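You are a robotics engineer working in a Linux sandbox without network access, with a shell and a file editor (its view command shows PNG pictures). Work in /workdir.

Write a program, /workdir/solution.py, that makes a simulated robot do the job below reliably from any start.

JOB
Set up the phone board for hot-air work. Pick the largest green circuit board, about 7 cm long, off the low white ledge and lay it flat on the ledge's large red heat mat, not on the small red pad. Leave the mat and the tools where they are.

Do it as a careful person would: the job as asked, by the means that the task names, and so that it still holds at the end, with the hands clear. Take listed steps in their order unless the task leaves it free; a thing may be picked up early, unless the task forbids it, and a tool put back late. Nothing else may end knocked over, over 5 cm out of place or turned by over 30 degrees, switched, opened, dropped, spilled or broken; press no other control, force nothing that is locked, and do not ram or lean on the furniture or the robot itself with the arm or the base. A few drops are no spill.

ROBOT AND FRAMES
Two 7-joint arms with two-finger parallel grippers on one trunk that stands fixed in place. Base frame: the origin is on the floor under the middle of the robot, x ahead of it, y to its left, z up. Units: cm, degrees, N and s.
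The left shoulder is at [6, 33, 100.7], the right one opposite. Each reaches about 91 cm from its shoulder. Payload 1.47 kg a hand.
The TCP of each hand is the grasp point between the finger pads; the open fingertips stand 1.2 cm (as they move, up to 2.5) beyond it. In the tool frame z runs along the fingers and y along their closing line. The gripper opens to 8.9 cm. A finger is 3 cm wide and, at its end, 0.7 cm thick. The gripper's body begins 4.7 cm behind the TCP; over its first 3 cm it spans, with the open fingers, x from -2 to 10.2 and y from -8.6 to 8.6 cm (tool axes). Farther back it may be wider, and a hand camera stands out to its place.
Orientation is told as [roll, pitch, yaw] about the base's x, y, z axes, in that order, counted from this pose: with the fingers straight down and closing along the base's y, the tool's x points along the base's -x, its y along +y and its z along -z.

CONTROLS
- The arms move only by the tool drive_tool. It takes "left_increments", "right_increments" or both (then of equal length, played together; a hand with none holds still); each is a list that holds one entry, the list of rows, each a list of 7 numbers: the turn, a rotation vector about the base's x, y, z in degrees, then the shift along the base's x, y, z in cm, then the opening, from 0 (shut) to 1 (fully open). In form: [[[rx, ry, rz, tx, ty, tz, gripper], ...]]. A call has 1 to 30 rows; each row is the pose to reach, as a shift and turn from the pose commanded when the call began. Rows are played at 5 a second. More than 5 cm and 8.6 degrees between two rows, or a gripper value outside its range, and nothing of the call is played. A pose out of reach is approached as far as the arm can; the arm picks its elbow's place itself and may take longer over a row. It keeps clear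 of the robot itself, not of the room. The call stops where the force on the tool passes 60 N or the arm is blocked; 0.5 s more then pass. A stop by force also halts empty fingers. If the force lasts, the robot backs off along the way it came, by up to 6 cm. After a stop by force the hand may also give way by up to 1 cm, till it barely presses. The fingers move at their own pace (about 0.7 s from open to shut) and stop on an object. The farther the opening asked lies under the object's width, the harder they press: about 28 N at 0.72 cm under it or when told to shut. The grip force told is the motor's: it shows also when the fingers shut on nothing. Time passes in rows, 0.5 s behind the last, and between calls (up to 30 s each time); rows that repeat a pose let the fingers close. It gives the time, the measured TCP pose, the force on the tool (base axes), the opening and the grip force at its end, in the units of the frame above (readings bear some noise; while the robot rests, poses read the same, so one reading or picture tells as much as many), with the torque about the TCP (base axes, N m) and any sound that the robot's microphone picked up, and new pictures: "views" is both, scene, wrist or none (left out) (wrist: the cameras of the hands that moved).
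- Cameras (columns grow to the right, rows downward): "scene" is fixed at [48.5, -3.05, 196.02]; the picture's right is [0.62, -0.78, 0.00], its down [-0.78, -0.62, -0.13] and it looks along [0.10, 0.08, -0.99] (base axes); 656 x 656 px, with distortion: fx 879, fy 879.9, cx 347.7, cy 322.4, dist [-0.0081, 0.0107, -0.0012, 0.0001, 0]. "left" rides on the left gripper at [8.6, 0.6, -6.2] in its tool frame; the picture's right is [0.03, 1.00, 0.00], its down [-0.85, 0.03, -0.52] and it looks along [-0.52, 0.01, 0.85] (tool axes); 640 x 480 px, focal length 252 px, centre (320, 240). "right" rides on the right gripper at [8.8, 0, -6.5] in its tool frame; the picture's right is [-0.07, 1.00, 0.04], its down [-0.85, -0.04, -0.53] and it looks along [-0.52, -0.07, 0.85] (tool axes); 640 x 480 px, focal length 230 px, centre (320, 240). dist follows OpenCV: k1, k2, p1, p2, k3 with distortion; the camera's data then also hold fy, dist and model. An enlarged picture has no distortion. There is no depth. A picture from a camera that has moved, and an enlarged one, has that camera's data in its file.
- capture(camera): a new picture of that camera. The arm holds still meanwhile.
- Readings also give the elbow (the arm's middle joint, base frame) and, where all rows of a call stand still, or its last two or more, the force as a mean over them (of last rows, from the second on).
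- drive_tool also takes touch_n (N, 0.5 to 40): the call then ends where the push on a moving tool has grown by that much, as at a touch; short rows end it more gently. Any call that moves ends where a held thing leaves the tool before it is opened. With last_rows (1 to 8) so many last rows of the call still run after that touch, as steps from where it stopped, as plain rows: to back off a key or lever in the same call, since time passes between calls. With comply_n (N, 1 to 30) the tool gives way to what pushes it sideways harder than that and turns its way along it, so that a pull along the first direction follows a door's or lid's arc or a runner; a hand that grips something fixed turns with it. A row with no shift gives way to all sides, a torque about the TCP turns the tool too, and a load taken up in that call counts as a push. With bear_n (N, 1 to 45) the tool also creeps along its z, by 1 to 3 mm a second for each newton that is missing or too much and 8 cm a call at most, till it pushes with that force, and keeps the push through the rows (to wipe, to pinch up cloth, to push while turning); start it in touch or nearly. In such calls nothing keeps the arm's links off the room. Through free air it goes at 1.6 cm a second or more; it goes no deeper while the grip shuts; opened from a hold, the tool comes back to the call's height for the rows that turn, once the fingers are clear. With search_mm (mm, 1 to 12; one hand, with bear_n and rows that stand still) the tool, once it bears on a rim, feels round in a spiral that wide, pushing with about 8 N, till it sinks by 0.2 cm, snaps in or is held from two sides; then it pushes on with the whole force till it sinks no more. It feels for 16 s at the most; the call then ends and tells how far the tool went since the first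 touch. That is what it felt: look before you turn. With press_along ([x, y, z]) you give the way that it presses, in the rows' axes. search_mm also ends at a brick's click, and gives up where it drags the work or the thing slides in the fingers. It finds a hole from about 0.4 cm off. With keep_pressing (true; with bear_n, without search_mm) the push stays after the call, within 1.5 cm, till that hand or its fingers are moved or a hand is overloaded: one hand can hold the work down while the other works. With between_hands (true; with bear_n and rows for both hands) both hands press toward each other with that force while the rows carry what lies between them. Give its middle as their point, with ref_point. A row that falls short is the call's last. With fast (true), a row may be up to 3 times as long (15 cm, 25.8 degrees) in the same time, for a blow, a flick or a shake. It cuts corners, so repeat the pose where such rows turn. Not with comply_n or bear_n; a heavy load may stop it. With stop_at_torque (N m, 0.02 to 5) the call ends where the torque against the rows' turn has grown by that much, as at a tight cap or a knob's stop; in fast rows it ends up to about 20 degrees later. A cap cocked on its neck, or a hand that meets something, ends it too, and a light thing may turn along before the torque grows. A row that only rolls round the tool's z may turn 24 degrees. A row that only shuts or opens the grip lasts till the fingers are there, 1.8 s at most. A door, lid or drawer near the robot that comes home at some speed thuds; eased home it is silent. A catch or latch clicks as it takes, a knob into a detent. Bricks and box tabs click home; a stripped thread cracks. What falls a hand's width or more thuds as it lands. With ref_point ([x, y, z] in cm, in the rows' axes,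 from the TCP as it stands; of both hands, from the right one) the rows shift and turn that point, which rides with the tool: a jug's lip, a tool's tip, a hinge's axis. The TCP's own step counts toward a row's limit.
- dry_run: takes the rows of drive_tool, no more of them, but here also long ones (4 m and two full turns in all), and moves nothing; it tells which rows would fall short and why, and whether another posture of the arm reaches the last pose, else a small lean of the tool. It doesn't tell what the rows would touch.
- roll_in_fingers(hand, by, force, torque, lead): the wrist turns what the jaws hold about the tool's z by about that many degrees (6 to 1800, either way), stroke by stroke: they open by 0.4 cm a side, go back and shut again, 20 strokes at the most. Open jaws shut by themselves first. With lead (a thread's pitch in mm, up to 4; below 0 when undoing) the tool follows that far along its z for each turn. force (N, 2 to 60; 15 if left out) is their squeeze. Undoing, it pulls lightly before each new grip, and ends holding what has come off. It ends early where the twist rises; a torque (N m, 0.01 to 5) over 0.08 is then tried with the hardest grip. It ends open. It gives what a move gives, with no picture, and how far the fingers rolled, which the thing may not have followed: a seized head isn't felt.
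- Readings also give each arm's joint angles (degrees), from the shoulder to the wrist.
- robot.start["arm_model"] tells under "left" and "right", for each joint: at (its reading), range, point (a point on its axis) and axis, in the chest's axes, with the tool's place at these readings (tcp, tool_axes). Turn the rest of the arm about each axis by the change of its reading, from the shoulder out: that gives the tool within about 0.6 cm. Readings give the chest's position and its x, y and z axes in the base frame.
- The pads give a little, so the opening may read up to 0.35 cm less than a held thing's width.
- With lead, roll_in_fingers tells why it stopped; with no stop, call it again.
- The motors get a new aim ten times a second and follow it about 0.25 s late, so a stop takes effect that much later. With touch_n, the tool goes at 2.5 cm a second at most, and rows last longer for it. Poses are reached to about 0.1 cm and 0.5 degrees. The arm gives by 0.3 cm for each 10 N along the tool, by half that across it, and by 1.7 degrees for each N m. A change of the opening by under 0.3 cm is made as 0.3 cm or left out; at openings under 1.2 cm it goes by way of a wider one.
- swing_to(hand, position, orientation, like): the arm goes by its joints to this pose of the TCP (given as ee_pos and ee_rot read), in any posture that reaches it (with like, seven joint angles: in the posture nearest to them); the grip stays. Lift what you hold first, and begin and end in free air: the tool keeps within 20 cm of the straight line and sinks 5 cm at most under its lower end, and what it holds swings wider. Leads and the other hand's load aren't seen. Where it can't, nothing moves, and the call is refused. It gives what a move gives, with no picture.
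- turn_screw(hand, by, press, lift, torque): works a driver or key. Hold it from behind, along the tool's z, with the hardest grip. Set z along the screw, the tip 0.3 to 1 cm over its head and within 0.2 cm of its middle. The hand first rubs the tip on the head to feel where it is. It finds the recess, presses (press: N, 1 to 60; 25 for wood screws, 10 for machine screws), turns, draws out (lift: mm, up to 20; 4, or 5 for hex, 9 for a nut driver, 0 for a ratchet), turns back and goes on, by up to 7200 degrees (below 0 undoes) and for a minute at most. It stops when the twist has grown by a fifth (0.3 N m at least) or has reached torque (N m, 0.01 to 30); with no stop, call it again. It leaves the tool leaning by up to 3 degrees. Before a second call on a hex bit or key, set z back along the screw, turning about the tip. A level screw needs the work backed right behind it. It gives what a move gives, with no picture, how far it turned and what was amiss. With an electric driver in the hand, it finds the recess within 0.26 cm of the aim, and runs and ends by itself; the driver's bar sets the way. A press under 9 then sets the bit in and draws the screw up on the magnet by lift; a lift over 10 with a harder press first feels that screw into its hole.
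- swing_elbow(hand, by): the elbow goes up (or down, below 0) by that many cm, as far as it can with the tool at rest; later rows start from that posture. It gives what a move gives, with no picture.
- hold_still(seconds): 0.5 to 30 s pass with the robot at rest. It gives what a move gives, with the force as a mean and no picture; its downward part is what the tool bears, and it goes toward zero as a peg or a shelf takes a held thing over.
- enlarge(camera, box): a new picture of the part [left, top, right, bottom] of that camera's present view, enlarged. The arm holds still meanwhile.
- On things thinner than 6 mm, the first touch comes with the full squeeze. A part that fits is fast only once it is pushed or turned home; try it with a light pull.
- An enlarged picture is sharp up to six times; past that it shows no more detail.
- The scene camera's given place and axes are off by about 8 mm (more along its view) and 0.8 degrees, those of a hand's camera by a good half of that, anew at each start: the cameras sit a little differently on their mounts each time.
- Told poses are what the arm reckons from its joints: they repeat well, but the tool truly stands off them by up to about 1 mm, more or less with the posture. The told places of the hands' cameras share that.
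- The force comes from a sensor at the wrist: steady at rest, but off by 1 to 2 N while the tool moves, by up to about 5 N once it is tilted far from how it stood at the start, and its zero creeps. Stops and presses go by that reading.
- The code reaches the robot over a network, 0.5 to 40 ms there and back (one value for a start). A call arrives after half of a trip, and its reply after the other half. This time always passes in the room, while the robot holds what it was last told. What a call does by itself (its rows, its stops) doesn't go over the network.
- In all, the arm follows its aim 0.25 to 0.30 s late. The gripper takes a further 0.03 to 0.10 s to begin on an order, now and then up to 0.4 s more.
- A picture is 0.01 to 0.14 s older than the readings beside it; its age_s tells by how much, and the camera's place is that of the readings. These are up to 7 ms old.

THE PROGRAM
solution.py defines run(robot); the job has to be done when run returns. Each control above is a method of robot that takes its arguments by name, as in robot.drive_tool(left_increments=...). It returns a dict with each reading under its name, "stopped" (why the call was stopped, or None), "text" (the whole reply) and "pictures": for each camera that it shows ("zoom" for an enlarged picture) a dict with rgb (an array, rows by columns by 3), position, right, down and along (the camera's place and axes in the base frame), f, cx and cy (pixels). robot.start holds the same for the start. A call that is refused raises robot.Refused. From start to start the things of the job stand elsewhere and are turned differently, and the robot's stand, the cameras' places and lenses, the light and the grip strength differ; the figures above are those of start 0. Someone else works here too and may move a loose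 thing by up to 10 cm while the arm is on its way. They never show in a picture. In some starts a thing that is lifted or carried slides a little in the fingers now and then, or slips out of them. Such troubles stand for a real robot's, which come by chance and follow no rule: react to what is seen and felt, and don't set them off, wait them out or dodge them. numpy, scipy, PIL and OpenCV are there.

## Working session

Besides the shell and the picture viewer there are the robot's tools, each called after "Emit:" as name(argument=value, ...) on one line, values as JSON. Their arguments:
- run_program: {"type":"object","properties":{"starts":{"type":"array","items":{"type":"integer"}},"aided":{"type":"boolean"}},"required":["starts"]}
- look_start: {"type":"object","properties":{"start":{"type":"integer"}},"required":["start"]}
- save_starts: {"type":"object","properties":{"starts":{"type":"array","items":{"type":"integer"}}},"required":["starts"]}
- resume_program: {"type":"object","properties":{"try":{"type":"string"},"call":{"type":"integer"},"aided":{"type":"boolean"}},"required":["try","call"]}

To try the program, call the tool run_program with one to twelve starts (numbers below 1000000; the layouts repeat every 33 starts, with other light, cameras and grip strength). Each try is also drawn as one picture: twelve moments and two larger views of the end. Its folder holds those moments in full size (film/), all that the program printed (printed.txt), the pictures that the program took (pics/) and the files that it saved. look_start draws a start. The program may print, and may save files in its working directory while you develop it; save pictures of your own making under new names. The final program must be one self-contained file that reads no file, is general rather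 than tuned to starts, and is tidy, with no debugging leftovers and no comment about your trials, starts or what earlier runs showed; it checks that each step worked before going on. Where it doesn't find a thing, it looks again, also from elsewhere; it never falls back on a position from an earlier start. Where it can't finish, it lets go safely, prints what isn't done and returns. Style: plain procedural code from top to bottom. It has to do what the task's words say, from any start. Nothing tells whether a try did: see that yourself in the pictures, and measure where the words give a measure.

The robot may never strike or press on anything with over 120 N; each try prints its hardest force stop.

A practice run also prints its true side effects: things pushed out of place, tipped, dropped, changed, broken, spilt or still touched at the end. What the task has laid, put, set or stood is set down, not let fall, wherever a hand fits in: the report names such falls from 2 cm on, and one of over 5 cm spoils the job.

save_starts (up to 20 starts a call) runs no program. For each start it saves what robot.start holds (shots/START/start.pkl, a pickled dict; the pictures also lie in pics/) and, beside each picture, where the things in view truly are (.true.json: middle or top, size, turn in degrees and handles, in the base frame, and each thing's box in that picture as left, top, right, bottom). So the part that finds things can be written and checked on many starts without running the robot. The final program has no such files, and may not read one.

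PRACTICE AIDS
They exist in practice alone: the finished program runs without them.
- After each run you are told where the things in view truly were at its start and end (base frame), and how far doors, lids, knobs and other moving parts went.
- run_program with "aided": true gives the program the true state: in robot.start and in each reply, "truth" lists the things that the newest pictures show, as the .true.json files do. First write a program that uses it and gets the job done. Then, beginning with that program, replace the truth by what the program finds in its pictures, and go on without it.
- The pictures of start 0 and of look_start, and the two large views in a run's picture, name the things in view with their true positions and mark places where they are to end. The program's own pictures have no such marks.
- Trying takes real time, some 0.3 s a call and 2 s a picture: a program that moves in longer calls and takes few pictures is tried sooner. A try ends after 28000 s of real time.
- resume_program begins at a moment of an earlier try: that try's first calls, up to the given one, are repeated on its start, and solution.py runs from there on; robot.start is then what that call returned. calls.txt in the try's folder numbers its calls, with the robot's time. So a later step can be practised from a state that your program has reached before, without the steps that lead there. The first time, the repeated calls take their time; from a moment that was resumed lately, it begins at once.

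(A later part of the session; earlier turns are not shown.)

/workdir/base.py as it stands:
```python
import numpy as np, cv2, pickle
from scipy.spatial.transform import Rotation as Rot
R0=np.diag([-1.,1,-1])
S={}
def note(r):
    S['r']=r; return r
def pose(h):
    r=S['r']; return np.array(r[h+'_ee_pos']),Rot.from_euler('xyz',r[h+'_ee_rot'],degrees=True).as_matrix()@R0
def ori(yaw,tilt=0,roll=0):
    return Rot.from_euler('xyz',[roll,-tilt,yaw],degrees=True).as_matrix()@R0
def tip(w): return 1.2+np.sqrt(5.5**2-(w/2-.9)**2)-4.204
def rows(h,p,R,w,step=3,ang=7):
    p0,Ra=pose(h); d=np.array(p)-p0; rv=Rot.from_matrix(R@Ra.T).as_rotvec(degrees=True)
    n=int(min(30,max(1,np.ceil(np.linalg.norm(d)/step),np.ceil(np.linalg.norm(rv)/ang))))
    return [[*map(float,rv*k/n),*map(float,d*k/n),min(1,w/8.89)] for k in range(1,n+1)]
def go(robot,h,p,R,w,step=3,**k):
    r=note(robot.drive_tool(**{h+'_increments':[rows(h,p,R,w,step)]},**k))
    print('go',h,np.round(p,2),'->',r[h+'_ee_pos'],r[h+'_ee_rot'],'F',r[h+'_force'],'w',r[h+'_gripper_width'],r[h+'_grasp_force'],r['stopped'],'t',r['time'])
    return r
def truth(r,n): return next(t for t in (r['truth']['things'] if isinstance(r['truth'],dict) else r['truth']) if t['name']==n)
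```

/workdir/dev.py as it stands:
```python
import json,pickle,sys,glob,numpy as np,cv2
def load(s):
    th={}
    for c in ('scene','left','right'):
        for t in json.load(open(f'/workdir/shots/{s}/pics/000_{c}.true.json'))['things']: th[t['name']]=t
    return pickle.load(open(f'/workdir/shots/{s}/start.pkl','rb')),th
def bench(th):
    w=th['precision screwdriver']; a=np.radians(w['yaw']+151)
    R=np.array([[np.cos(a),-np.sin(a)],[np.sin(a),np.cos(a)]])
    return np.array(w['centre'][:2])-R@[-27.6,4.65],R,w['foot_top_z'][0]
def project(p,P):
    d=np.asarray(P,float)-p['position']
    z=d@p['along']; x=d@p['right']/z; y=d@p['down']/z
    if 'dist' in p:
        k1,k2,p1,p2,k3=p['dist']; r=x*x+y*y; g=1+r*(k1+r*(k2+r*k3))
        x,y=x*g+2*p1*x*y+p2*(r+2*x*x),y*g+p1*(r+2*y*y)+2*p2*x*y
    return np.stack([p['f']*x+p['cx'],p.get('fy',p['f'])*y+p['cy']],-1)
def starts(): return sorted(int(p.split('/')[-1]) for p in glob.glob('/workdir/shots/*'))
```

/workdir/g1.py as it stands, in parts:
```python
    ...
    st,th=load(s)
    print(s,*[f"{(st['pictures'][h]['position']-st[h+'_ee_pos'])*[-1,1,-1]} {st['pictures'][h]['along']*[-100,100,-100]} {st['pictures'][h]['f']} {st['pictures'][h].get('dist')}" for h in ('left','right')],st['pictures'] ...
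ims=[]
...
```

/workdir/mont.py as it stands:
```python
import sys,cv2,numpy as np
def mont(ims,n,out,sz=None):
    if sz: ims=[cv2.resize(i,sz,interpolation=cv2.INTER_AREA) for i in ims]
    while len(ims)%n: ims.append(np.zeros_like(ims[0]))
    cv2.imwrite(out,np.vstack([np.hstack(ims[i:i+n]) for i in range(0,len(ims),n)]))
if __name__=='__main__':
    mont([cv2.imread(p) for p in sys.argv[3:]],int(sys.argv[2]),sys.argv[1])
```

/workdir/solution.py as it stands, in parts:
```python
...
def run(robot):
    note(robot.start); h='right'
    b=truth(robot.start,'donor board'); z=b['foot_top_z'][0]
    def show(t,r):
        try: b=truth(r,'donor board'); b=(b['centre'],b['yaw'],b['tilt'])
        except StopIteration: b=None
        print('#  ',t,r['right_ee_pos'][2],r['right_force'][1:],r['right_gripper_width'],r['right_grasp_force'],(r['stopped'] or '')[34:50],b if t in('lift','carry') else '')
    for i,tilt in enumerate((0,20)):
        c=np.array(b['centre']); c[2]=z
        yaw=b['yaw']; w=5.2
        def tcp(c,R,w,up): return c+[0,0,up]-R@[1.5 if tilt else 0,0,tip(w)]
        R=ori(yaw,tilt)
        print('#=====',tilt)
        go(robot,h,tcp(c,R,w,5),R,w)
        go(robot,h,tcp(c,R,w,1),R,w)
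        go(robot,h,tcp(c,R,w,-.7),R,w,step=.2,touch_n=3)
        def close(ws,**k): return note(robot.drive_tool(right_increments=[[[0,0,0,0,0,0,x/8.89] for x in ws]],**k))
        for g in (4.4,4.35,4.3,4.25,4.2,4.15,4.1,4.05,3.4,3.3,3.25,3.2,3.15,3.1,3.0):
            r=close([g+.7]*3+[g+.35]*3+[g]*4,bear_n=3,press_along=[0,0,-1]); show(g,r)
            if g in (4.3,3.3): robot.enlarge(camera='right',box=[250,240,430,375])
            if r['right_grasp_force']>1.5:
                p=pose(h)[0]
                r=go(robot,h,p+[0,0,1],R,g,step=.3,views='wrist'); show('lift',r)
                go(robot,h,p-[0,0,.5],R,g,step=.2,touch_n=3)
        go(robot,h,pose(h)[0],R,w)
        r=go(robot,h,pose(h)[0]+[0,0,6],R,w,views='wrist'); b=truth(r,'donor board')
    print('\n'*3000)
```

View /workdir/m1.png

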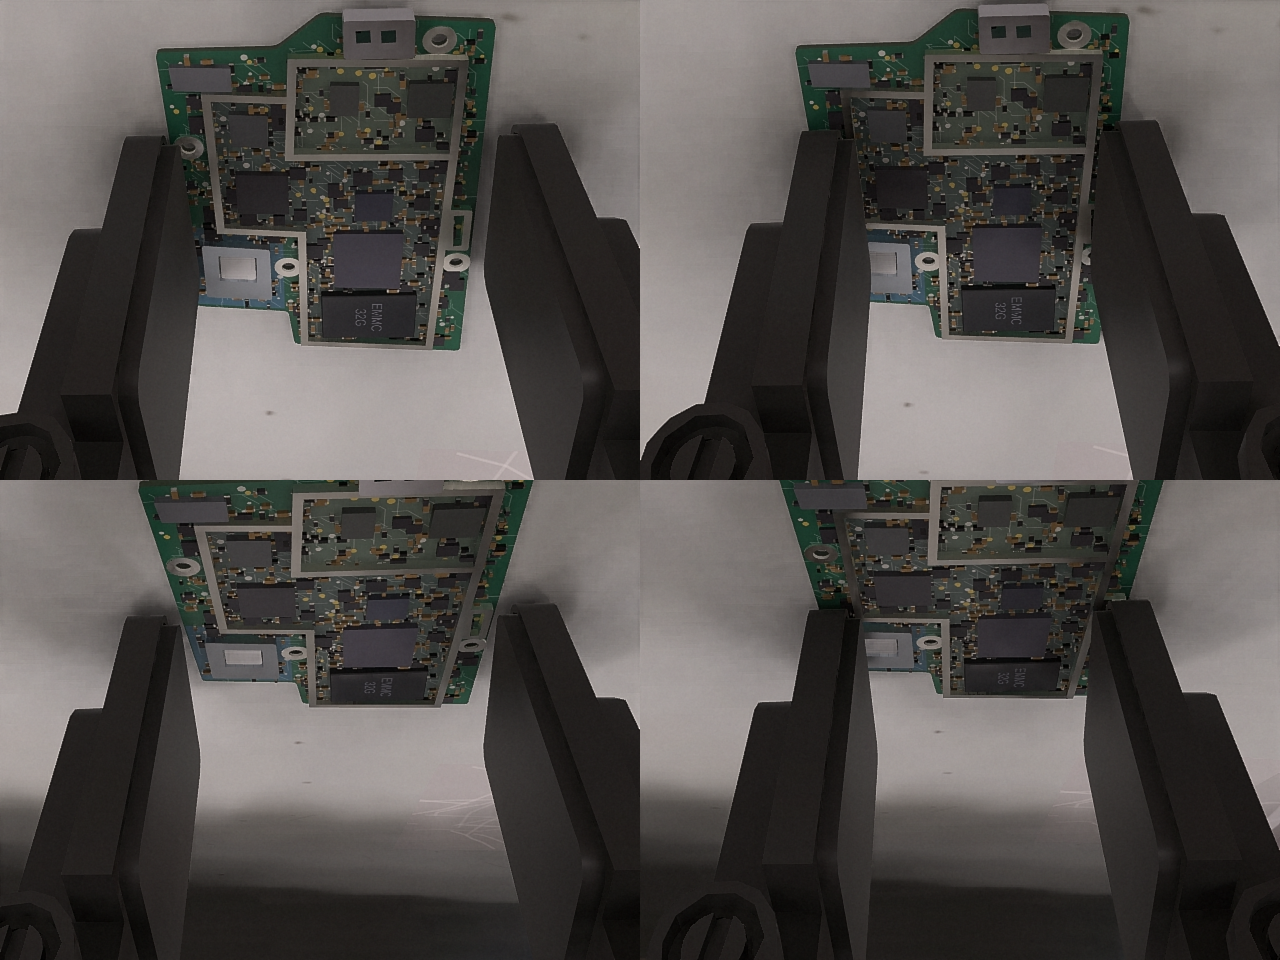

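```bash
cd /workdir; cat base.py > solution.py; cat >> solution.py <<'E'
def run(robot):
    note(robot.start); h='right'
    b=truth(robot.start,'donor board'); z=b['foot_top_z'][0]
    sd=truth(robot.start,'precision screwdriver'); y0=sd['yaw']+151
    B=Rot.from_euler('z',y0,degrees=True).as_matrix()
    home=np.array(sd['centre'])+B@[.5,-21,0]; home[2]=z
    go(robot,h,pose(h)[0],ori(-90),8.89); go(robot,h,pose(h)[0],ori(-175),8.89)
    T=[(t,0,o,0) for t in (-30,-42) for o in (-1.5,-1,-.5,0,.5)]+[(t,1,o,0) for t in (-30,-42) for o in (0,.4,.75,1.1,1.5)]+[(-20,0,-.6,0),(-20,1,.75,0),(-10,1,.75,0),(0,1,.75,0),(-52,0,-.6,0)]
    for i,(tilt,lng,off,g) in enumerate(T):
        Rb=Rot.from_euler('z',b['yaw'],degrees=True).as_matrix()
        c=np.array(b['centre'])+Rb[:,lng]*off; c[2]=z
        yaw=b['yaw']-90*lng
        yaw=(yaw-y0+90)%180-90+y0-180
        W=6.8 if lng else 4.3; w=min(8.89,W+1.2)
        def tcp(c,R,w,up): return c+[0,0,up]-R@[1.5*np.sign(tilt),0,tip(w)]
        R=ori(yaw,tilt)
        go(robot,h,tcp(c,R,w,4),R,w)
        go(robot,h,tcp(c,R,w,.7),R,w)
        go(robot,h,tcp(c,R,w,-.7),R,w,step=.2,touch_n=3)
        low=(pose(h)[0]+R@[1.5*np.sign(tilt),0,tip(w)])[2]-z
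        rr=[[0,0,0,0,0,0,w/8.89]]*2+[[0,0,0,0,0,0,g/8.89]]*6
        r=note(robot.drive_tool(right_increments=[rr],bear_n=4,press_along=[0,0,-1])); st=r['stopped']
        if st: r=note(robot.drive_tool(right_increments=[rr[3:]],bear_n=4,press_along=[0,0,-1]))
        w1=r['right_gripper_width']; low2=(pose(h)[0]+R@[1.5*np.sign(tilt),0,tip(w1)])[2]-z
        out=[tilt,lng,off,'low %.2f %.2f'%(low,low2),'pop' if st else '',w1,r['right_grasp_force']]
        r=go(robot,h,pose(h)[0]+[0,0,1.2],R,g,step=.4); out+=['lift',r['right_gripper_width']]
        nl=T[min(i+1,len(T)-1)][1]
        R2=ori(y0-180+(70 if nl>lng else -70 if nl<lng else 0),tilt)
        for k,dy in enumerate((5,-5,5,0)):
            if r['right_gripper_width']<1: break
            r=go(robot,h,tcp(home+B@[0,dy,0],R2,w1,1.2),R2,g,step=2,views='wrist' if k==3 else 'none'); out+=[r['right_gripper_width']]
        if r['right_gripper_width']>1:
            out+=['tilt',truth(r,'donor board')['tilt']]
            go(robot,h,tcp(home,R2,w1,-.7),R2,g,step=.2,touch_n=3)
            go(robot,h,pose(h)[0],R2,w)
        r=go(robot,h,pose(h)[0]+[0,0,5],pose(h)[1],w,views='wrist'); b=truth(r,'donor board'); print('#',*out)
    print('\n'*3000)
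E
```

```text
(no output)
```

Emit:
run_program(starts=[0,2], aided=true)

```text
start 0: the program ran to its end; ended at 325 s after 211 calls; force stops 0; side effects: none; picture: runs/007_start0/film.png
truly, at the start (base frame, cm): donor board middle [70.2, -11.5, 72.3], turned 21.0 degrees; worn heat mat top [70.2, 24.8, 72.3], turned -84.0 degrees; precision screwdriver middle [70.1, 0.1, 73.0], turned -145.0 degrees; clear wrapper film middle [77.7, -3.7, 72.3], its own corners [[73.7, -1.3, 72.8], [75.8, -7.9, 72.1], [81.7, -6.0, 72.1], [79.6, 0.5, 72.9]], 100% lying open; warmer dial middle [86.7, -8.0, 82.7], turned to 0.0 degrees (shut 0.0, open 270.0); opened phone middle [82.2, -0.3, 78.0], turned -84.0 degrees; warmer power switch middle [86.8, -3.5, 82.8], turned to -0.0 degrees (shut 0.0, open 24.0); red laminating pad middle [77.5, 4.9, 72.4], turned -63.0 degrees; old toothbrush middle [73.5, 17.8, 73.0], turned -121.0 degrees; blue port board middle [82.1, 22.9, 77.9], turned -28.0 degrees; UV curing lamp middle [91.8, -30.7, 82.0], turned -84.0 degrees; SIM reader flex cable middle [83.1, 20.0, 78.0], turned 49.0 degrees; charger power switch middle [98.6, -15.9, 79.5], turned to -0.0 degrees (shut 0.0, open 24.0); screen warmer middle [98.0, -1.6, 82.9], turned -84.0 degrees
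truly, at the end (base frame, cm): donor board middle [72.4, -23.5, 72.3], turned -79.0 degrees; worn heat mat top [70.2, 24.8, 72.3], turned -84.0 degrees; warmer dial middle [86.7, -8.0, 82.7], turned to 0.0 degrees (shut 0.0, open 270.0); clear wrapper film middle [77.7, -3.7, 72.3], its own corners [[73.7, -1.3, 72.8], [75.8, -7.9, 72.1], [81.7, -6.0, 72.1], [79.6, 0.5, 72.9]], 100% lying open; precision screwdriver middle [70.1, 0.1, 73.0], turned -145.0 degrees; UV curing lamp middle [91.8, -30.7, 82.0], turned -84.0 degrees; warmer power switch middle [86.8, -3.5, 82.8], turned to -0.0 degrees (shut 0.0, open 24.0); opened phone middle [82.2, -0.3, 78.0], turned -84.0 degrees; charger power switch middle [98.6, -15.9, 79.5], turned to -0.0 degrees (shut 0.0, open 24.0); red laminating pad middle [77.5, 4.9, 72.4], turned -63.0 degrees; scratched circuit board middle [93.3, -42.6, 77.7], turned -42.0 degrees; screen warmer middle [98.0, -1.6, 82.9], turned -84.0 degrees; cell charger middle [104.4, -16.9, 79.6], turned -84.0 degrees; old phone cell middle [93.5, -48.5, 78.6], turned -4.0 degrees; phone back cover middle [94.7, -48.6, 79.0], turned -94.0 degrees; keypad phone middle [94.7, -48.6, 78.2], turned -94.0 degrees
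truly, parts that move: warmer dial turns from 0 (shut) to 270 (open) degrees: 0 at the start, 0 to 0 on the way, 0 at the end; warmer power switch turns from 0 (shut) to 24 (open) degrees: -0 at the start, -0 to -0 on the way, -0 at the end; charger power switch turns from 0 (shut) to 24 (open) degrees: -0 at the start, -0 to -0 on the way, -0 at the end

start 2: the program ran to its end; ended at 299 s after 199 calls; force stops 0; side effects: none; picture: runs/007_start2/film.png
truly, at the start (base frame, cm): donor board middle [60.9, -9.4, 73.0], turned 1.0 degrees; worn heat mat top [65.7, 27.1, 73.0], turned -89.0 degrees; precision screwdriver middle [63.4, 2.5, 73.7], turned -150.0 degrees; warmer dial middle [79.2, -7.1, 83.4], turned to 0.0 degrees (shut 0.0, open 270.0); clear wrapper film middle [70.6, -1.9, 73.1], its own corners [[66.8, 0.8, 73.5], [68.3, -6.0, 72.8], [74.4, -4.6, 72.8], [72.9, 2.1, 73.6]], 100% lying open; warmer power switch middle [79.7, -2.5, 83.5], turned to -0.0 degrees (shut 0.0, open 24.0); opened phone middle [75.4, 1.0, 78.7], turned -89.0 degrees; UV curing lamp middle [82.2, -30.1, 82.7], turned -89.0 degrees; red laminating pad middle [71.1, 6.6, 73.1], turned -68.0 degrees; charger power switch middle [90.4, -15.9, 80.2], turned to -0.0 degrees (shut 0.0, open 24.0); scratched circuit board middle [78.9, -42.7, 78.4], turned -81.0 degrees; screen warmer middle [91.1, -1.7, 83.6], turned -89.0 degrees; old toothbrush middle [68.4, 19.8, 73.7], turned -127.0 degrees; blue port board middle [77.4, 24.2, 78.6], turned -33.0 degrees; SIM reader flex cable middle [78.1, 21.0, 78.6], turned 40.0 degrees; cell charger middle [96.1, -17.4, 80.3], turned -89.0 degrees
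truly, at the end (base frame, cm): donor board middle [66.5, -15.4, 73.0], turned 91.0 degrees; worn heat mat top [65.7, 27.1, 73.0], turned -89.0 degrees; warmer dial middle [79.2, -7.1, 83.4], turned to 0.0 degrees (shut 0.0, open 270.0); clear wrapper film middle [70.6, -1.9, 73.1], its own corners [[66.8, 0.8, 73.5], [68.3, -6.0, 72.8], [74.4, -4.6, 72.8], [72.9, 2.1, 73.6]], 100% lying open; precision screwdriver middle [63.4, 2.5, 73.7], turned -150.0 degrees; opened phone middle [75.4, 1.0, 78.7], turned -89.0 degrees; warmer power switch middle [79.7, -2.5, 83.5], turned to -0.0 degrees (shut 0.0, open 24.0); red laminating pad middle [71.1, 6.6, 73.1], turned -68.0 degrees; UV curing lamp middle [82.2, -30.1, 82.7], turned -89.0 degrees; charger power switch middle [90.4, -15.9, 80.2], turned to -0.0 degrees (shut 0.0, open 24.0); screen warmer middle [91.1, -1.7, 83.6], turned -89.0 degrees; scratched circuit board middle [78.9, -42.7, 78.4], turned -81.0 degrees; cell charger middle [96.1, -17.4, 80.3], turned -89.0 degrees; old toothbrush middle [68.4, 19.8, 73.7], turned -127.0 degrees; UV lamp cord middle [100.3, -25.5, 79.5]; SIM reader flex cable middle [78.1, 21.0, 78.6], turned 40.0 degrees
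truly, parts that move: warmer dial turns from 0 (shut) to 270 (open) degrees: 0 at the start, 0 to 0 on the way, 0 at the end; warmer power switch turns from 0 (shut) to 24 (open) degrees: -0 at the start, -0 to -0 on the way, -0 at the end; charger power switch turns from 0 (shut) to 24 (open) degrees: -0 at the start, -0 to -0 on the way, -0 at the end
```

```bash
cd /workdir; for d in $(ls -d runs/* | tail -2); do echo $d; grep '^#' $d/printed.txt; done
```

```text
runs/007_start0
# -30 0 -1.5 low -0.00 0.20  0.0 22.3 lift 0.0
# -30 0 -1 low 0.01 0.24 pop 0.0 22.5 lift 0.0
# -30 0 -0.5 low 0.02 0.17 pop 0.0 22.3 lift 0.0
# -30 0 0 low -0.02 0.20 pop 0.0 22.1 lift 0.0
# -30 0 0.5 low 0.01 0.18 pop 0.0 22.0 lift 0.0
# -42 0 -1.5 low 0.01 0.10  3.04 24.0 lift 0.0
# -42 0 -1 low -0.00 0.10  3.23 28.0 lift 3.19 3.19 3.19 3.19 3.19 tilt 0
# -42 0 -0.5 low 0.01 0.18 pop 0.0 22.0 lift 0.0
# -42 0 0 low 0.01 0.10  3.15 26.1 lift 3.15 3.15 3.15 3.15 0.0
# -42 0 0.5 low 0.01 0.19 pop 0.0 21.7 lift 0.0
# -30 1 0 low 0.01 0.07  6.19 27.5 lift 6.16 0.0
# -30 1 0.4 low -0.00 0.06  6.19 27.1 lift 6.19 0.0
# -30 1 0.75 low 0.01 0.07  6.19 27.6 lift 6.19 6.19 6.19 6.19 6.19 tilt 1
# -30 1 1.1 low 0.03 0.22  1.98 4.6 lift 0.0
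# -30 1 1.5 low 0.01 0.07  0.0 19.1 lift 0.0
# -42 1 0 low 0.00 0.10  6.23 27.9 lift 6.23 6.23 6.23 6.23 6.23 tilt 1
# -42 1 0.4 low 0.01 0.09  6.19 27.4 lift 6.23 6.19 6.23 6.23 6.19 tilt 1
# -42 1 0.75 low -0.01 0.06  6.19 28.2 lift 6.19 6.19 6.19 6.19 6.19 tilt 1
# -42 1 1.1 low 0.00 0.08 pop 0.0 21.6 lift 0.0
# -42 1 1.5 low -0.01 0.06 pop 0.0 22.0 lift 0.0
# -20 0 -0.6 low 0.02 0.10  3.15 27.7 lift 3.15 3.15 3.15 3.15 3.15 tilt 1
# -20 1 0.75 low 0.00 0.08  6.19 27.9 lift 6.19 6.19 6.08 0.0
# -10 1 0.75 low 0.00 0.06  6.19 27.7 lift 6.19 6.19 6.19 6.19 0.0
# 0 1 0.75 low 0.03 0.32 pop 0.0 22.0 lift 0.0
# -52 0 -0.6 low -0.01 0.19 pop 0.0 21.9 lift 0.0
runs/007_start2
# -30 0 -1.5 low 0.25 0.22  0.0 22.3 lift 0.0
# -30 0 -1 low 0.04 0.22 pop 0.0 21.7 lift 0.0
# -30 0 -0.5 low 0.02 0.20 pop 0.0 22.1 lift 0.0
# -30 0 0 low 0.01 0.11  3.0 24.2 lift 0.0
# -30 0 0.5 low 0.05 0.22 pop 0.0 22.0 lift 0.0
# -42 0 -1.5 low 0.03 0.13  3.13 24.1 lift 0.0
# -42 0 -1 low 0.03 0.21  0.0 22.2 lift 0.0
# -42 0 -0.5 low 0.02 0.23 pop 0.0 22.0 lift 0.0
# -42 0 0 low 0.01 0.11  3.15 25.8 lift 0.0
# -42 0 0.5 low 0.02 0.22  0.0 22.3 lift 0.0
# -30 1 0 low 0.04 0.19 pop 0.0 22.0 lift 0.0
# -30 1 0.4 low 0.03 0.08  6.19 27.2 lift 6.19 6.19 6.19 0.0
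# -30 1 0.75 low 0.04 0.10  6.19 27.9 lift 5.25 0.0
# -30 1 1.1 low 0.02 0.11  6.19 27.1 lift 6.19 6.19 6.15 6.15 6.15 tilt 1
# -30 1 1.5 low 0.04 0.10  6.19 27.4 lift 6.19 6.19 6.19 6.19 6.19 tilt 1
# -42 1 0 low 0.02 0.22  0.0 21.6 lift 0.0
# -42 1 0.4 low 0.04 0.09  6.24 27.5 lift 6.24 6.11 0.0
# -42 1 0.75 low 0.03 0.12  6.19 28.2 lift 6.19 6.19 0.27
# -42 1 1.1 low 0.01 0.10  6.19 27.3 lift 6.19 6.19 6.19 6.19 6.19 tilt 1
# -42 1 1.5 low 0.03 0.12  6.15 27.9 lift 5.92 0.0
# -20 0 -0.6 low 0.01 0.23 pop 0.0 22.4 lift 0.0
# -20 1 0.75 low 0.03 0.08  6.19 27.7 lift 6.19 6.19 6.19 6.19 6.19 tilt 1
# -10 1 0.75 low 0.05 0.12  6.19 27.6 lift 6.19 6.19 6.19 6.19 6.15 tilt 1
# 0 1 0.75 low 0.02 0.34 pop 0.0 21.9 lift 0.0
# -52 0 -0.6 low -0.01 0.20 pop 0.0 22.1 lift 0.0
```

```bash
cd /workdir; python3 - <<'E'
s=open('solution.py').read()
a=s.index("    T=["); b=s.index("    for i,(tilt")
s=s[:a]+"    T=[(t,0,o,g) for t in (-20,-32,-44) for o,g in ((-.5,4.25),(0,4.25),(-.8,3.3),(-.3,3.3))]+[(t,1,o,6.3) for t in (-12,-25,-40) for o in (.2,.5,.8,1.1)]\n"+s[b:]
a=s.index("        rr=[["); b=s.index("        w1=r[")
s=s[:a]+"""        st=[]
        for k in range(5):
            r=note(robot.drive_tool(right_increments=[[[0,0,0,0,0,0,x/8.89] for x in [g+.7]*3+[g+.35]*3+[g]*4]],bear_n=3,press_along=[0,0,-1]))
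            st+=['%.2f:%.2f/%.0f%s'%(g,r['right_gripper_width'],r['right_grasp_force'],'!' if r['stopped'] else '')]
            if r['stopped']: continue
            if r['right_grasp_force']>2: break
            if k<4: g-=.06
"""+s[b:]
s=s.replace("'pop' if st else '',w1,r['right_grasp_force']","*st").replace("r['right_gripper_width']<1","r['right_grasp_force']<1").replace("r['right_gripper_width']>1","r['right_grasp_force']>1")
s=s.replace("out+=['lift',r['right_gripper_width']]","out+=['lift',r['right_grasp_force']]").replace("out+=[r['right_gripper_width']]","out+=[round(r['right_grasp_force'])]").replace("(5,-5,5,0)","(5,-5,5,-5,5,0)").replace("k==3","k==5")
open('solution.py','w').write(s)
E
```

```text
(no output)
```

Emit:
run_program(starts=[0,2], aided=true)

```text
start 0: the program ran to its end; ended at 577 s after 312 calls; force stops 0; side effects: none; picture: runs/008_start0/film.png
truly, at the start (base frame, cm): donor board middle [70.2, -11.5, 72.3], turned 21.0 degrees; worn heat mat top [70.2, 24.8, 72.3], turned -84.0 degrees; precision screwdriver middle [70.1, 0.1, 73.0], turned -145.0 degrees; clear wrapper film middle [77.7, -3.7, 72.3], its own corners [[73.7, -1.3, 72.8], [75.8, -7.9, 72.1], [81.7, -6.0, 72.1], [79.6, 0.5, 72.9]], 100% lying open; warmer dial middle [86.7, -8.0, 82.7], turned to 0.0 degrees (shut 0.0, open 270.0); opened phone middle [82.2, -0.3, 78.0], turned -84.0 degrees; warmer power switch middle [86.8, -3.5, 82.8], turned to -0.0 degrees (shut 0.0, open 24.0); red laminating pad middle [77.5, 4.9, 72.4], turned -63.0 degrees; old toothbrush middle [73.5, 17.8, 73.0], turned -121.0 degrees; blue port board middle [82.1, 22.9, 77.9], turned -28.0 degrees; UV curing lamp middle [91.8, -30.7, 82.0], turned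 -84.0 degrees; SIM reader flex cable middle [83.1, 20.0, 78.0], turned 49.0 degrees; charger power switch middle [98.6, -15.9, 79.5], turned to -0.0 degrees (shut 0.0, open 24.0); screen warmer middle [98.0, -1.6, 82.9], turned -84.0 degrees
truly, at the end (base frame, cm): donor board middle [73.9, -20.3, 72.3], turned 98.0 degrees; worn heat mat top [70.2, 24.8, 72.3], turned -84.0 degrees; clear wrapper film middle [77.7, -3.7, 72.3], its own corners [[73.7, -1.3, 72.8], [75.8, -7.9, 72.1], [81.7, -6.0, 72.1], [79.6, 0.5, 72.9]], 100% lying open; warmer dial middle [86.7, -8.0, 82.7], turned to 0.0 degrees (shut 0.0, open 270.0); precision screwdriver middle [70.1, 0.1, 73.0], turned -145.0 degrees; warmer power switch middle [86.8, -3.5, 82.8], turned to -0.0 degrees (shut 0.0, open 24.0); opened phone middle [82.2, -0.3, 78.0], turned -84.0 degrees; UV curing lamp middle [91.8, -30.7, 82.0], turned -84.0 degrees; charger power switch middle [98.6, -15.9, 79.5], turned to -0.0 degrees (shut 0.0, open 24.0); red laminating pad middle [77.5, 4.9, 72.4], turned -63.0 degrees; screen warmer middle [98.0, -1.6, 82.9], turned -84.0 degrees; cell charger middle [104.4, -16.9, 79.6], turned -84.0 degrees; old toothbrush middle [73.5, 17.8, 73.0], turned -121.0 degrees; blue port board middle [82.1, 22.9, 77.9], turned -28.0 degrees; SIM reader flex cable middle [83.1, 20.0, 78.0], turned 49.0 degrees; display label card middle [89.8, 18.2, 77.9], turned -16.0 degrees
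truly, parts that move: warmer dial turns from 0 (shut) to 270 (open) degrees: 0 at the start, 0 to 0 on the way, 0 at the end; warmer power switch turns from 0 (shut) to 24 (open) degrees: -0 at the start, -0 to -0 on the way, -0 at the end; charger power switch turns from 0 (shut) to 24 (open) degrees: -0 at the start, -0 to -0 on the way, -0 at the end

start 2: the program ran to its end; ended at 514 s after 291 calls; force stops 0; side effects: none; picture: runs/008_start2/film.png
truly, at the start (base frame, cm): donor board middle [60.9, -9.4, 73.0], turned 1.0 degrees; worn heat mat top [65.7, 27.1, 73.0], turned -89.0 degrees; precision screwdriver middle [63.4, 2.5, 73.7], turned -150.0 degrees; warmer dial middle [79.2, -7.1, 83.4], turned to 0.0 degrees (shut 0.0, open 270.0); clear wrapper film middle [70.6, -1.9, 73.1], its own corners [[66.8, 0.8, 73.5], [68.3, -6.0, 72.8], [74.4, -4.6, 72.8], [72.9, 2.1, 73.6]], 100% lying open; warmer power switch middle [79.7, -2.5, 83.5], turned to -0.0 degrees (shut 0.0, open 24.0); opened phone middle [75.4, 1.0, 78.7], turned -89.0 degrees; UV curing lamp middle [82.2, -30.1, 82.7], turned -89.0 degrees; red laminating pad middle [71.1, 6.6, 73.1], turned -68.0 degrees; charger power switch middle [90.4, -15.9, 80.2], turned to -0.0 degrees (shut 0.0, open 24.0); scratched circuit board middle [78.9, -42.7, 78.4], turned -81.0 degrees; screen warmer middle [91.1, -1.7, 83.6], turned -89.0 degrees; old toothbrush middle [68.4, 19.8, 73.7], turned -127.0 degrees; blue port board middle [77.4, 24.2, 78.6], turned -33.0 degrees; SIM reader flex cable middle [78.1, 21.0, 78.6], turned 40.0 degrees; cell charger middle [96.1, -17.4, 80.3], turned -89.0 degrees
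truly, at the end (base frame, cm): donor board middle [65.1, -12.7, 73.0], turned 63.0 degrees; worn heat mat top [65.7, 27.1, 73.0], turned -89.0 degrees; clear wrapper film middle [70.6, -1.9, 73.1], its own corners [[66.8, 0.8, 73.5], [68.3, -6.0, 72.8], [74.4, -4.6, 72.8], [72.9, 2.1, 73.6]], 100% lying open; precision screwdriver middle [63.4, 2.5, 73.7], turned -150.0 degrees; warmer dial middle [79.2, -7.1, 83.4], turned to 0.0 degrees (shut 0.0, open 270.0); opened phone middle [75.4, 1.0, 78.7], turned -89.0 degrees; warmer power switch middle [79.7, -2.5, 83.5], turned to -0.0 degrees (shut 0.0, open 24.0); red laminating pad middle [71.1, 6.6, 73.1], turned -68.0 degrees; charger power switch middle [90.4, -15.9, 80.2], turned to -0.0 degrees (shut 0.0, open 24.0); UV curing lamp middle [82.2, -30.1, 82.7], turned -89.0 degrees; screen warmer middle [91.1, -1.7, 83.6], turned -89.0 degrees; old toothbrush middle [68.4, 19.8, 73.7], turned -127.0 degrees; cell charger middle [96.1, -17.4, 80.3], turned -89.0 degrees; SIM reader flex cable middle [78.1, 21.0, 78.6], turned 40.0 degrees; display label card middle [84.7, 18.8, 78.6], turned -21.0 degrees; blue port board middle [77.4, 24.2, 78.6], turned -33.0 degrees
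truly, parts that move: warmer dial turns from 0 (shut) to 270 (open) degrees: 0 at the start, 0 to 0 on the way, 0 at the end; warmer power switch turns from 0 (shut) to 24 (open) degrees: -0 at the start, -0 to -0 on the way, -0 at the end; charger power switch turns from 0 (shut) to 24 (open) degrees: -0 at the start, -0 to -0 on the way, -0 at the end
```

```bash
cd /workdir; for d in $(ls -d runs/* | tail -2); do echo $d; grep '^#' $d/printed.txt; done
```

```text
runs/008_start0
# -20 0 -0.5 low 0.01 -0.00 4.25:4.26/1 4.19:4.10/6 lift 5.9 6 6 6 6 5 6 tilt 0
# -20 0 0 low 0.01 -0.00 4.25:4.26/0 4.19:4.26/1 4.13:4.10/6 lift 6.0 5 6 6 6 6 6 tilt 0
# -20 0 -0.8 low 0.00 0.10 3.30:3.69/0! 3.30:3.27/0 3.24:3.23/2 3.18:3.19/7 lift 7.0 7 5 0
# -20 0 -0.3 low 0.00 0.11 3.30:4.03/0! 3.30:3.19/5 lift 0.1
# -32 0 -0.5 low 0.00 0.02 4.25:4.14/5 lift 5.5 6 5 5 5 5 5 tilt 0
# -32 0 0 low 0.02 0.00 4.25:4.29/1 4.19:4.10/6 lift 6.7 6 6 6 6 7 6 tilt 0
# -32 0 -0.8 low 0.01 0.07 3.30:3.61/0! 3.30:3.19/4 lift 4.3 4 4 4 4 5 5 tilt 0
# -32 0 -0.3 low 0.01 0.12 3.30:3.99/0! 3.30:3.31/0 3.24:3.19/7 lift 6.7 6 6 6 6 6 6 tilt 0
# -44 0 -0.5 low 0.00 0.01 4.25:4.37/0 4.19:4.22/1 4.13:4.14/0! 4.13:4.10/6 lift 5.2 5 6 5 5 5 5 tilt 0
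# -44 0 0 low 0.03 0.00 4.25:4.29/1 4.19:4.22/2! 4.19:4.14/6 lift 5.0 4 5 5 5 5 4 tilt 0
# -44 0 -0.8 low 0.00 0.09 3.30:3.34/0 3.24:3.27/0! 3.24:3.27/0! 3.24:3.76/0! 3.24:3.23/6 lift 6.4 6 7 6 6 6 6 tilt 1
# -44 0 -0.3 low 0.03 0.09 3.30:3.69/0! 3.30:3.23/6 lift 5.9 6 5 6 5 6 6 tilt 1
# -12 1 0.2 low 0.01 0.02 6.30:6.35/2 lift 2.2 2 2 2 2 2 2 tilt 0
# -12 1 0.5 low -0.03 0.01 6.30:6.31/1! 6.30:6.35/1 6.24:6.31/2 lift 0.0
# -12 1 0.8 low 0.00 0.04 6.30:6.31/0! 6.30:6.31/1 6.24:6.31/1 6.18:6.23/1! 6.18:6.23/1 lift 0.1
# -12 1 1.1 low -0.02 0.05 6.30:6.27/0! 6.30:6.38/2 6.24:6.27/1! 6.24:6.27/1! 6.24:6.27/0! lift 0.1
# -25 1 0.2 low 0.01 0.04 6.30:6.08/3 lift 0.1
# -25 1 0.5 low 0.01 0.06 6.30:6.31/0! 6.30:6.31/0! 6.30:6.31/1 6.24:6.27/0 6.18:6.27/1 lift 0.0
# -25 1 0.8 low 0.00 0.04 6.30:6.31/0! 6.30:6.27/1! 6.30:6.35/1 6.24:6.27/1! 6.24:6.27/1! lift 0.0
# -25 1 1.1 low 0.00 0.03 6.30:6.31/1! 6.30:6.31/1! 6.30:6.31/1 6.24:6.31/1 6.18:6.23/2 lift 0.1
# -40 1 0.2 low 0.01 0.01 6.30:6.42/1 6.24:6.19/0 6.18:6.16/0 6.12:6.12/0 6.06:5.93/3 lift 0.1
# -40 1 0.5 low 0.04 0.03 6.30:6.23/11! 6.30:6.31/0! 6.30:6.31/1 6.24:6.31/1 6.18:6.23/2 lift 1.7 2 2 2 2 2 2 tilt 0
# -40 1 0.8 low 0.03 0.03 6.30:6.23/9! 6.30:6.27/0! 6.30:6.31/0 6.24:6.27/2 6.18:6.27/1 lift 0.0
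# -40 1 1.1 low -0.01 0.04 6.30:6.31/0! 6.30:6.35/0 6.24:6.23/0 6.18:6.23/1 6.12:6.19/2! lift 1.8 2 2 2 1 2 2 tilt 1
runs/008_start2
# -20 0 -0.5 low 0.03 0.05 4.25:4.12/5 lift 4.3 4 5 4 4 4 4 tilt 0
# -20 0 0 low 0.06 0.03 4.25:4.28/0 4.19:4.20/0 4.13:4.20/1 4.07:4.16/2! 4.07:4.07/8 lift 7.7 8 8 8 8 8 8 tilt 0
# -20 0 -0.8 low 0.03 0.12 3.30:3.67/0! 3.30:3.28/0! 3.30:3.19/6 lift 5.2 0
# -20 0 -0.3 low 0.03 0.11 3.30:3.28/1! 3.30:3.19/5 lift 5.5 6 5 5 5 5 5 tilt 1
# -32 0 -0.5 low 0.03 0.04 4.25:4.24/0 4.19:4.12/6 lift 5.2 5 6 0
# -32 0 0 low 0.06 0.04 4.25:4.28/0! 4.25:4.16/5 lift 4.5 4 4 5 4 5 5 tilt 0
# -32 0 -0.8 low 0.03 0.13 3.30:3.19/6 lift 5.9 6 6 6 6 6 6 tilt 0
# -32 0 -0.3 low 0.02 0.12 3.30:3.32/1 3.24:3.80/0! 3.24:3.19/5 lift 5.5 6 6 5 6 5 5 tilt 0
# -44 0 -0.5 low 0.02 0.03 4.25:4.24/0 4.19:4.20/0 4.13:4.24/2 lift 2.0 2 2 2 2 2 2 tilt 1
# -44 0 0 low 0.01 0.02 4.25:4.24/0 4.19:4.12/5 lift 5.3 5 6 5 6 6 5 tilt 0
# -44 0 -0.8 low 0.01 0.12 3.30:3.23/6 lift 5.6 6 6 6 6 6 6 tilt 0
# -44 0 -0.3 low 0.03 0.10 3.30:3.99/1! 3.30:3.28/1! 3.30:3.23/6 lift 5.5 6 6 0
# -12 1 0.2 low 3.89 0.16 6.30:6.28/0 6.24:6.28/0 6.18:6.19/1 6.12:6.19/1 6.06:6.11/2 lift 0.5
# -12 1 0.5 low 3.58 0.16 6.30:6.28/0 6.24:6.28/0 6.18:6.24/2 6.12:6.15/1 6.06:6.09/1 lift 1.5 0
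# -12 1 0.8 low 4.89 0.08 6.30:6.36/0 6.24:6.24/0 6.18:6.15/0 6.12:6.11/0 6.06:6.11/1 lift 0.5
# -12 1 1.1 low 4.30 0.05 6.30:6.28/0 6.24:6.28/0 6.18:6.19/0 6.12:6.15/0 6.06:6.09/2 lift 1.2 0
# -25 1 0.2 low 2.84 -0.00 6.30:6.32/0 6.24:6.24/1 6.18:6.15/0! 6.18:5.88/1 6.12:6.09/0! lift 0.0
# -25 1 0.5 low 3.96 0.02 6.30:6.28/0 6.24:6.28/0 6.18:6.19/0 6.12:6.15/1 6.06:5.88/1 lift 0.5
# -25 1 0.8 low 3.69 0.24 6.30:6.24/0 6.24:6.24/0 6.18:6.19/1 6.12:6.11/1 6.06:6.09/1 lift 0.4
# -25 1 1.1 low 3.62 -0.02 6.30:6.28/0 6.24:6.28/0 6.18:6.19/0 6.12:6.11/0 6.06:6.09/1 lift 0.7
# -40 1 0.2 low 3.05 -0.03 6.30:6.24/0 6.24:6.24/0 6.18:6.24/1 6.12:6.15/0 6.06:6.11/1 lift 0.4
# -40 1 0.5 low 3.73 -0.01 6.30:6.32/0 6.24:6.19/0 6.18:6.24/2 6.12:6.11/1 6.06:6.09/0 lift 0.0
# -40 1 0.8 low 4.10 0.01 6.30:6.28/0 6.24:6.28/0 6.18:6.19/1 6.12:6.11/1 6.06:6.11/2 lift 0.0
# -40 1 1.1 low 4.42 0.03 6.30:6.28/0 6.24:6.28/0 6.18:6.15/0 6.12:6.19/2 6.06:6.11/1 lift 0.8
```

```bash
cd /workdir
cat > t1.py <<'E'
from dev import *
from scipy.spatial.transform import Rotation as Rot
from scipy import ndimage as ndi, optimize
np.set_printoptions(precision=2,suppress=True,linewidth=200)
R0=np.diag([-1.,1,-1])
def tip(w): return 1.2+np.sqrt(5.5**2-(w/2-.9)**2)-4.204
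def sample(im,uv): return ndi.map_coordinates(im,[uv[...,1],uv[...,0]],order=1,mode='nearest')
def edges(w):
    y=w/2; z=tip(w); P=[];N=[]
    for s in (-1,1):
        for a,b,n,k in (((1.6,y+.68,z-.6),(1.6,y+.68,z-3),(0,1,0),8),((1.1,y,z-.15),(-1.1,y,z-.15),(0,-1,0),8),((-1.5,y,z-.6),(-1.5,y,z-3),(0,-1,0),8),((1.5,y+.15,z-.08),(1.5,y+.55,z-.08),(.7,0,.7),6)):
            P.append(np.linspace(a,b,k)*[1,s,1]); N.append(np.tile(np.array(n)*[1,s,1],(k,1)))
    return np.vstack(P),np.vstack(N)
def calib(p,pos,R,w):
    P,N=edges(w); g=np.log(cv2.GaussianBlur(p['rgb'].max(2).astype(np.float32),(0,0),.7)+60)
    def sc(D):
        Q=P[None]-D[:,None]
        return np.minimum(sample(g,project(p,pos+(Q+.08*N)@R.T))-sample(g,project(p,pos+(Q-.08*N)@R.T)),9).mean(1)
    d=np.zeros(3)
    for st,n in ((.08,12),(.02,4)):
        D=d+np.mgrid[-n:n+1,-n:n+1,-n:n+1].reshape(3,-1).T*st; s=sc(D); d=D[s.argmax()]
    return d,s.max()
ims=[];DD=[]
for s in starts():
    st,th=load(s); out=[s]
    for h in ('left','right'):
        p=st['pictures'][h]; pos=np.array(st[h+'_ee_pos']); R=Rot.from_euler('xyz',st[h+'_ee_rot'],degrees=True).as_matrix()@R0
        d,q=calib(p,pos,R,8.89); out+=[d,round(q,2)]; DD.append(d)
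        if s<3:
            im=cv2.resize(p['rgb'][240:440,140:500,::-1],None,fx=2,fy=2)
            for u in project(p,pos+(edges(8.89)[0]-d)@R.T): cv2.circle(im,(round((u[0]-140)*2+.5),round((u[1]-240)*2+.5)),1,(0,255,0),-1)
            ims.append(im)
    print(*out)
print(np.mean(DD,0),np.std(DD,0))
from mont import mont
mont(ims,2,'m1.png')
E
python3 t1.py
```

```text
0 [-0.22  0.18  0.54] 0.6 [-0.04 -0.46  0.2 ] 0.49
1 [ 0.66  0.42 -0.5 ] 0.56 [-0.36 -0.12  0.1 ] 0.52
2 [0.38 0.04 0.1 ] 0.39 [0.4  0.02 0.06] 0.28
3 [-0.08  0.2   0.54] 0.64 [-0.22  0.08  0.28] 0.63
4 [ 0.3  -0.26 -0.7 ] 0.61 [-0.74 -0.32  0.28] 0.65
5 [-0.5  -0.02 -0.38] 0.48 [-0.04 -0.24 -0.04] 0.37
6 [0.04 0.26 0.16] 0.48 [-0.46 -0.3   0.52] 0.44
7 [ 0.44  0.34 -0.26] 0.61 [-0.6  -0.2   0.02] 0.57
8 [ 0.    0.5  -0.24] 0.52 [-0.22 -0.26  0.06] 0.47
9 [-0.66  0.    0.92] 0.51 [ 0.1  -0.14  0.12] 0.43
10 [-0.28  0.24  0.28] 0.62 [ 0.02 -0.38 -0.2 ] 0.38
11 [-0.1  -0.18 -0.56] 0.56 [ 0.44  0.14 -0.36] 0.45
12 [-0.76  0.16 -0.12] 0.65 [ 0.26 -0.12 -0.18] 0.51
13 [ 0.34  0.72 -0.22] 0.53 [-0.22  0.16  0.36] 0.32
14 [ 0.04  0.08 -0.04] 0.48 [-0.16 -0.02  0.42] 0.38
15 [ 0.3  -0.78  0.08] 0.53 [-0.3   0.2  -0.08] 0.42
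16 [ 0.54  0.06 -0.8 ] 0.59 [-0.46 -0.3  -0.1 ] 0.53
17 [-0.14  0.28 -0.18] 0.53 [-0.38  0.12  0.3 ] 0.4
18 [-0.24  0.22 -0.08] 0.54 [ 0.36 -0.1  -0.46] 0.45
19 [ 0.14  0.42 -0.7 ] 0.45 [-0.14 -0.12 -0.74] 0.4
[-0.06  0.01 -0.04] [0.36 0.29 0.38]
```

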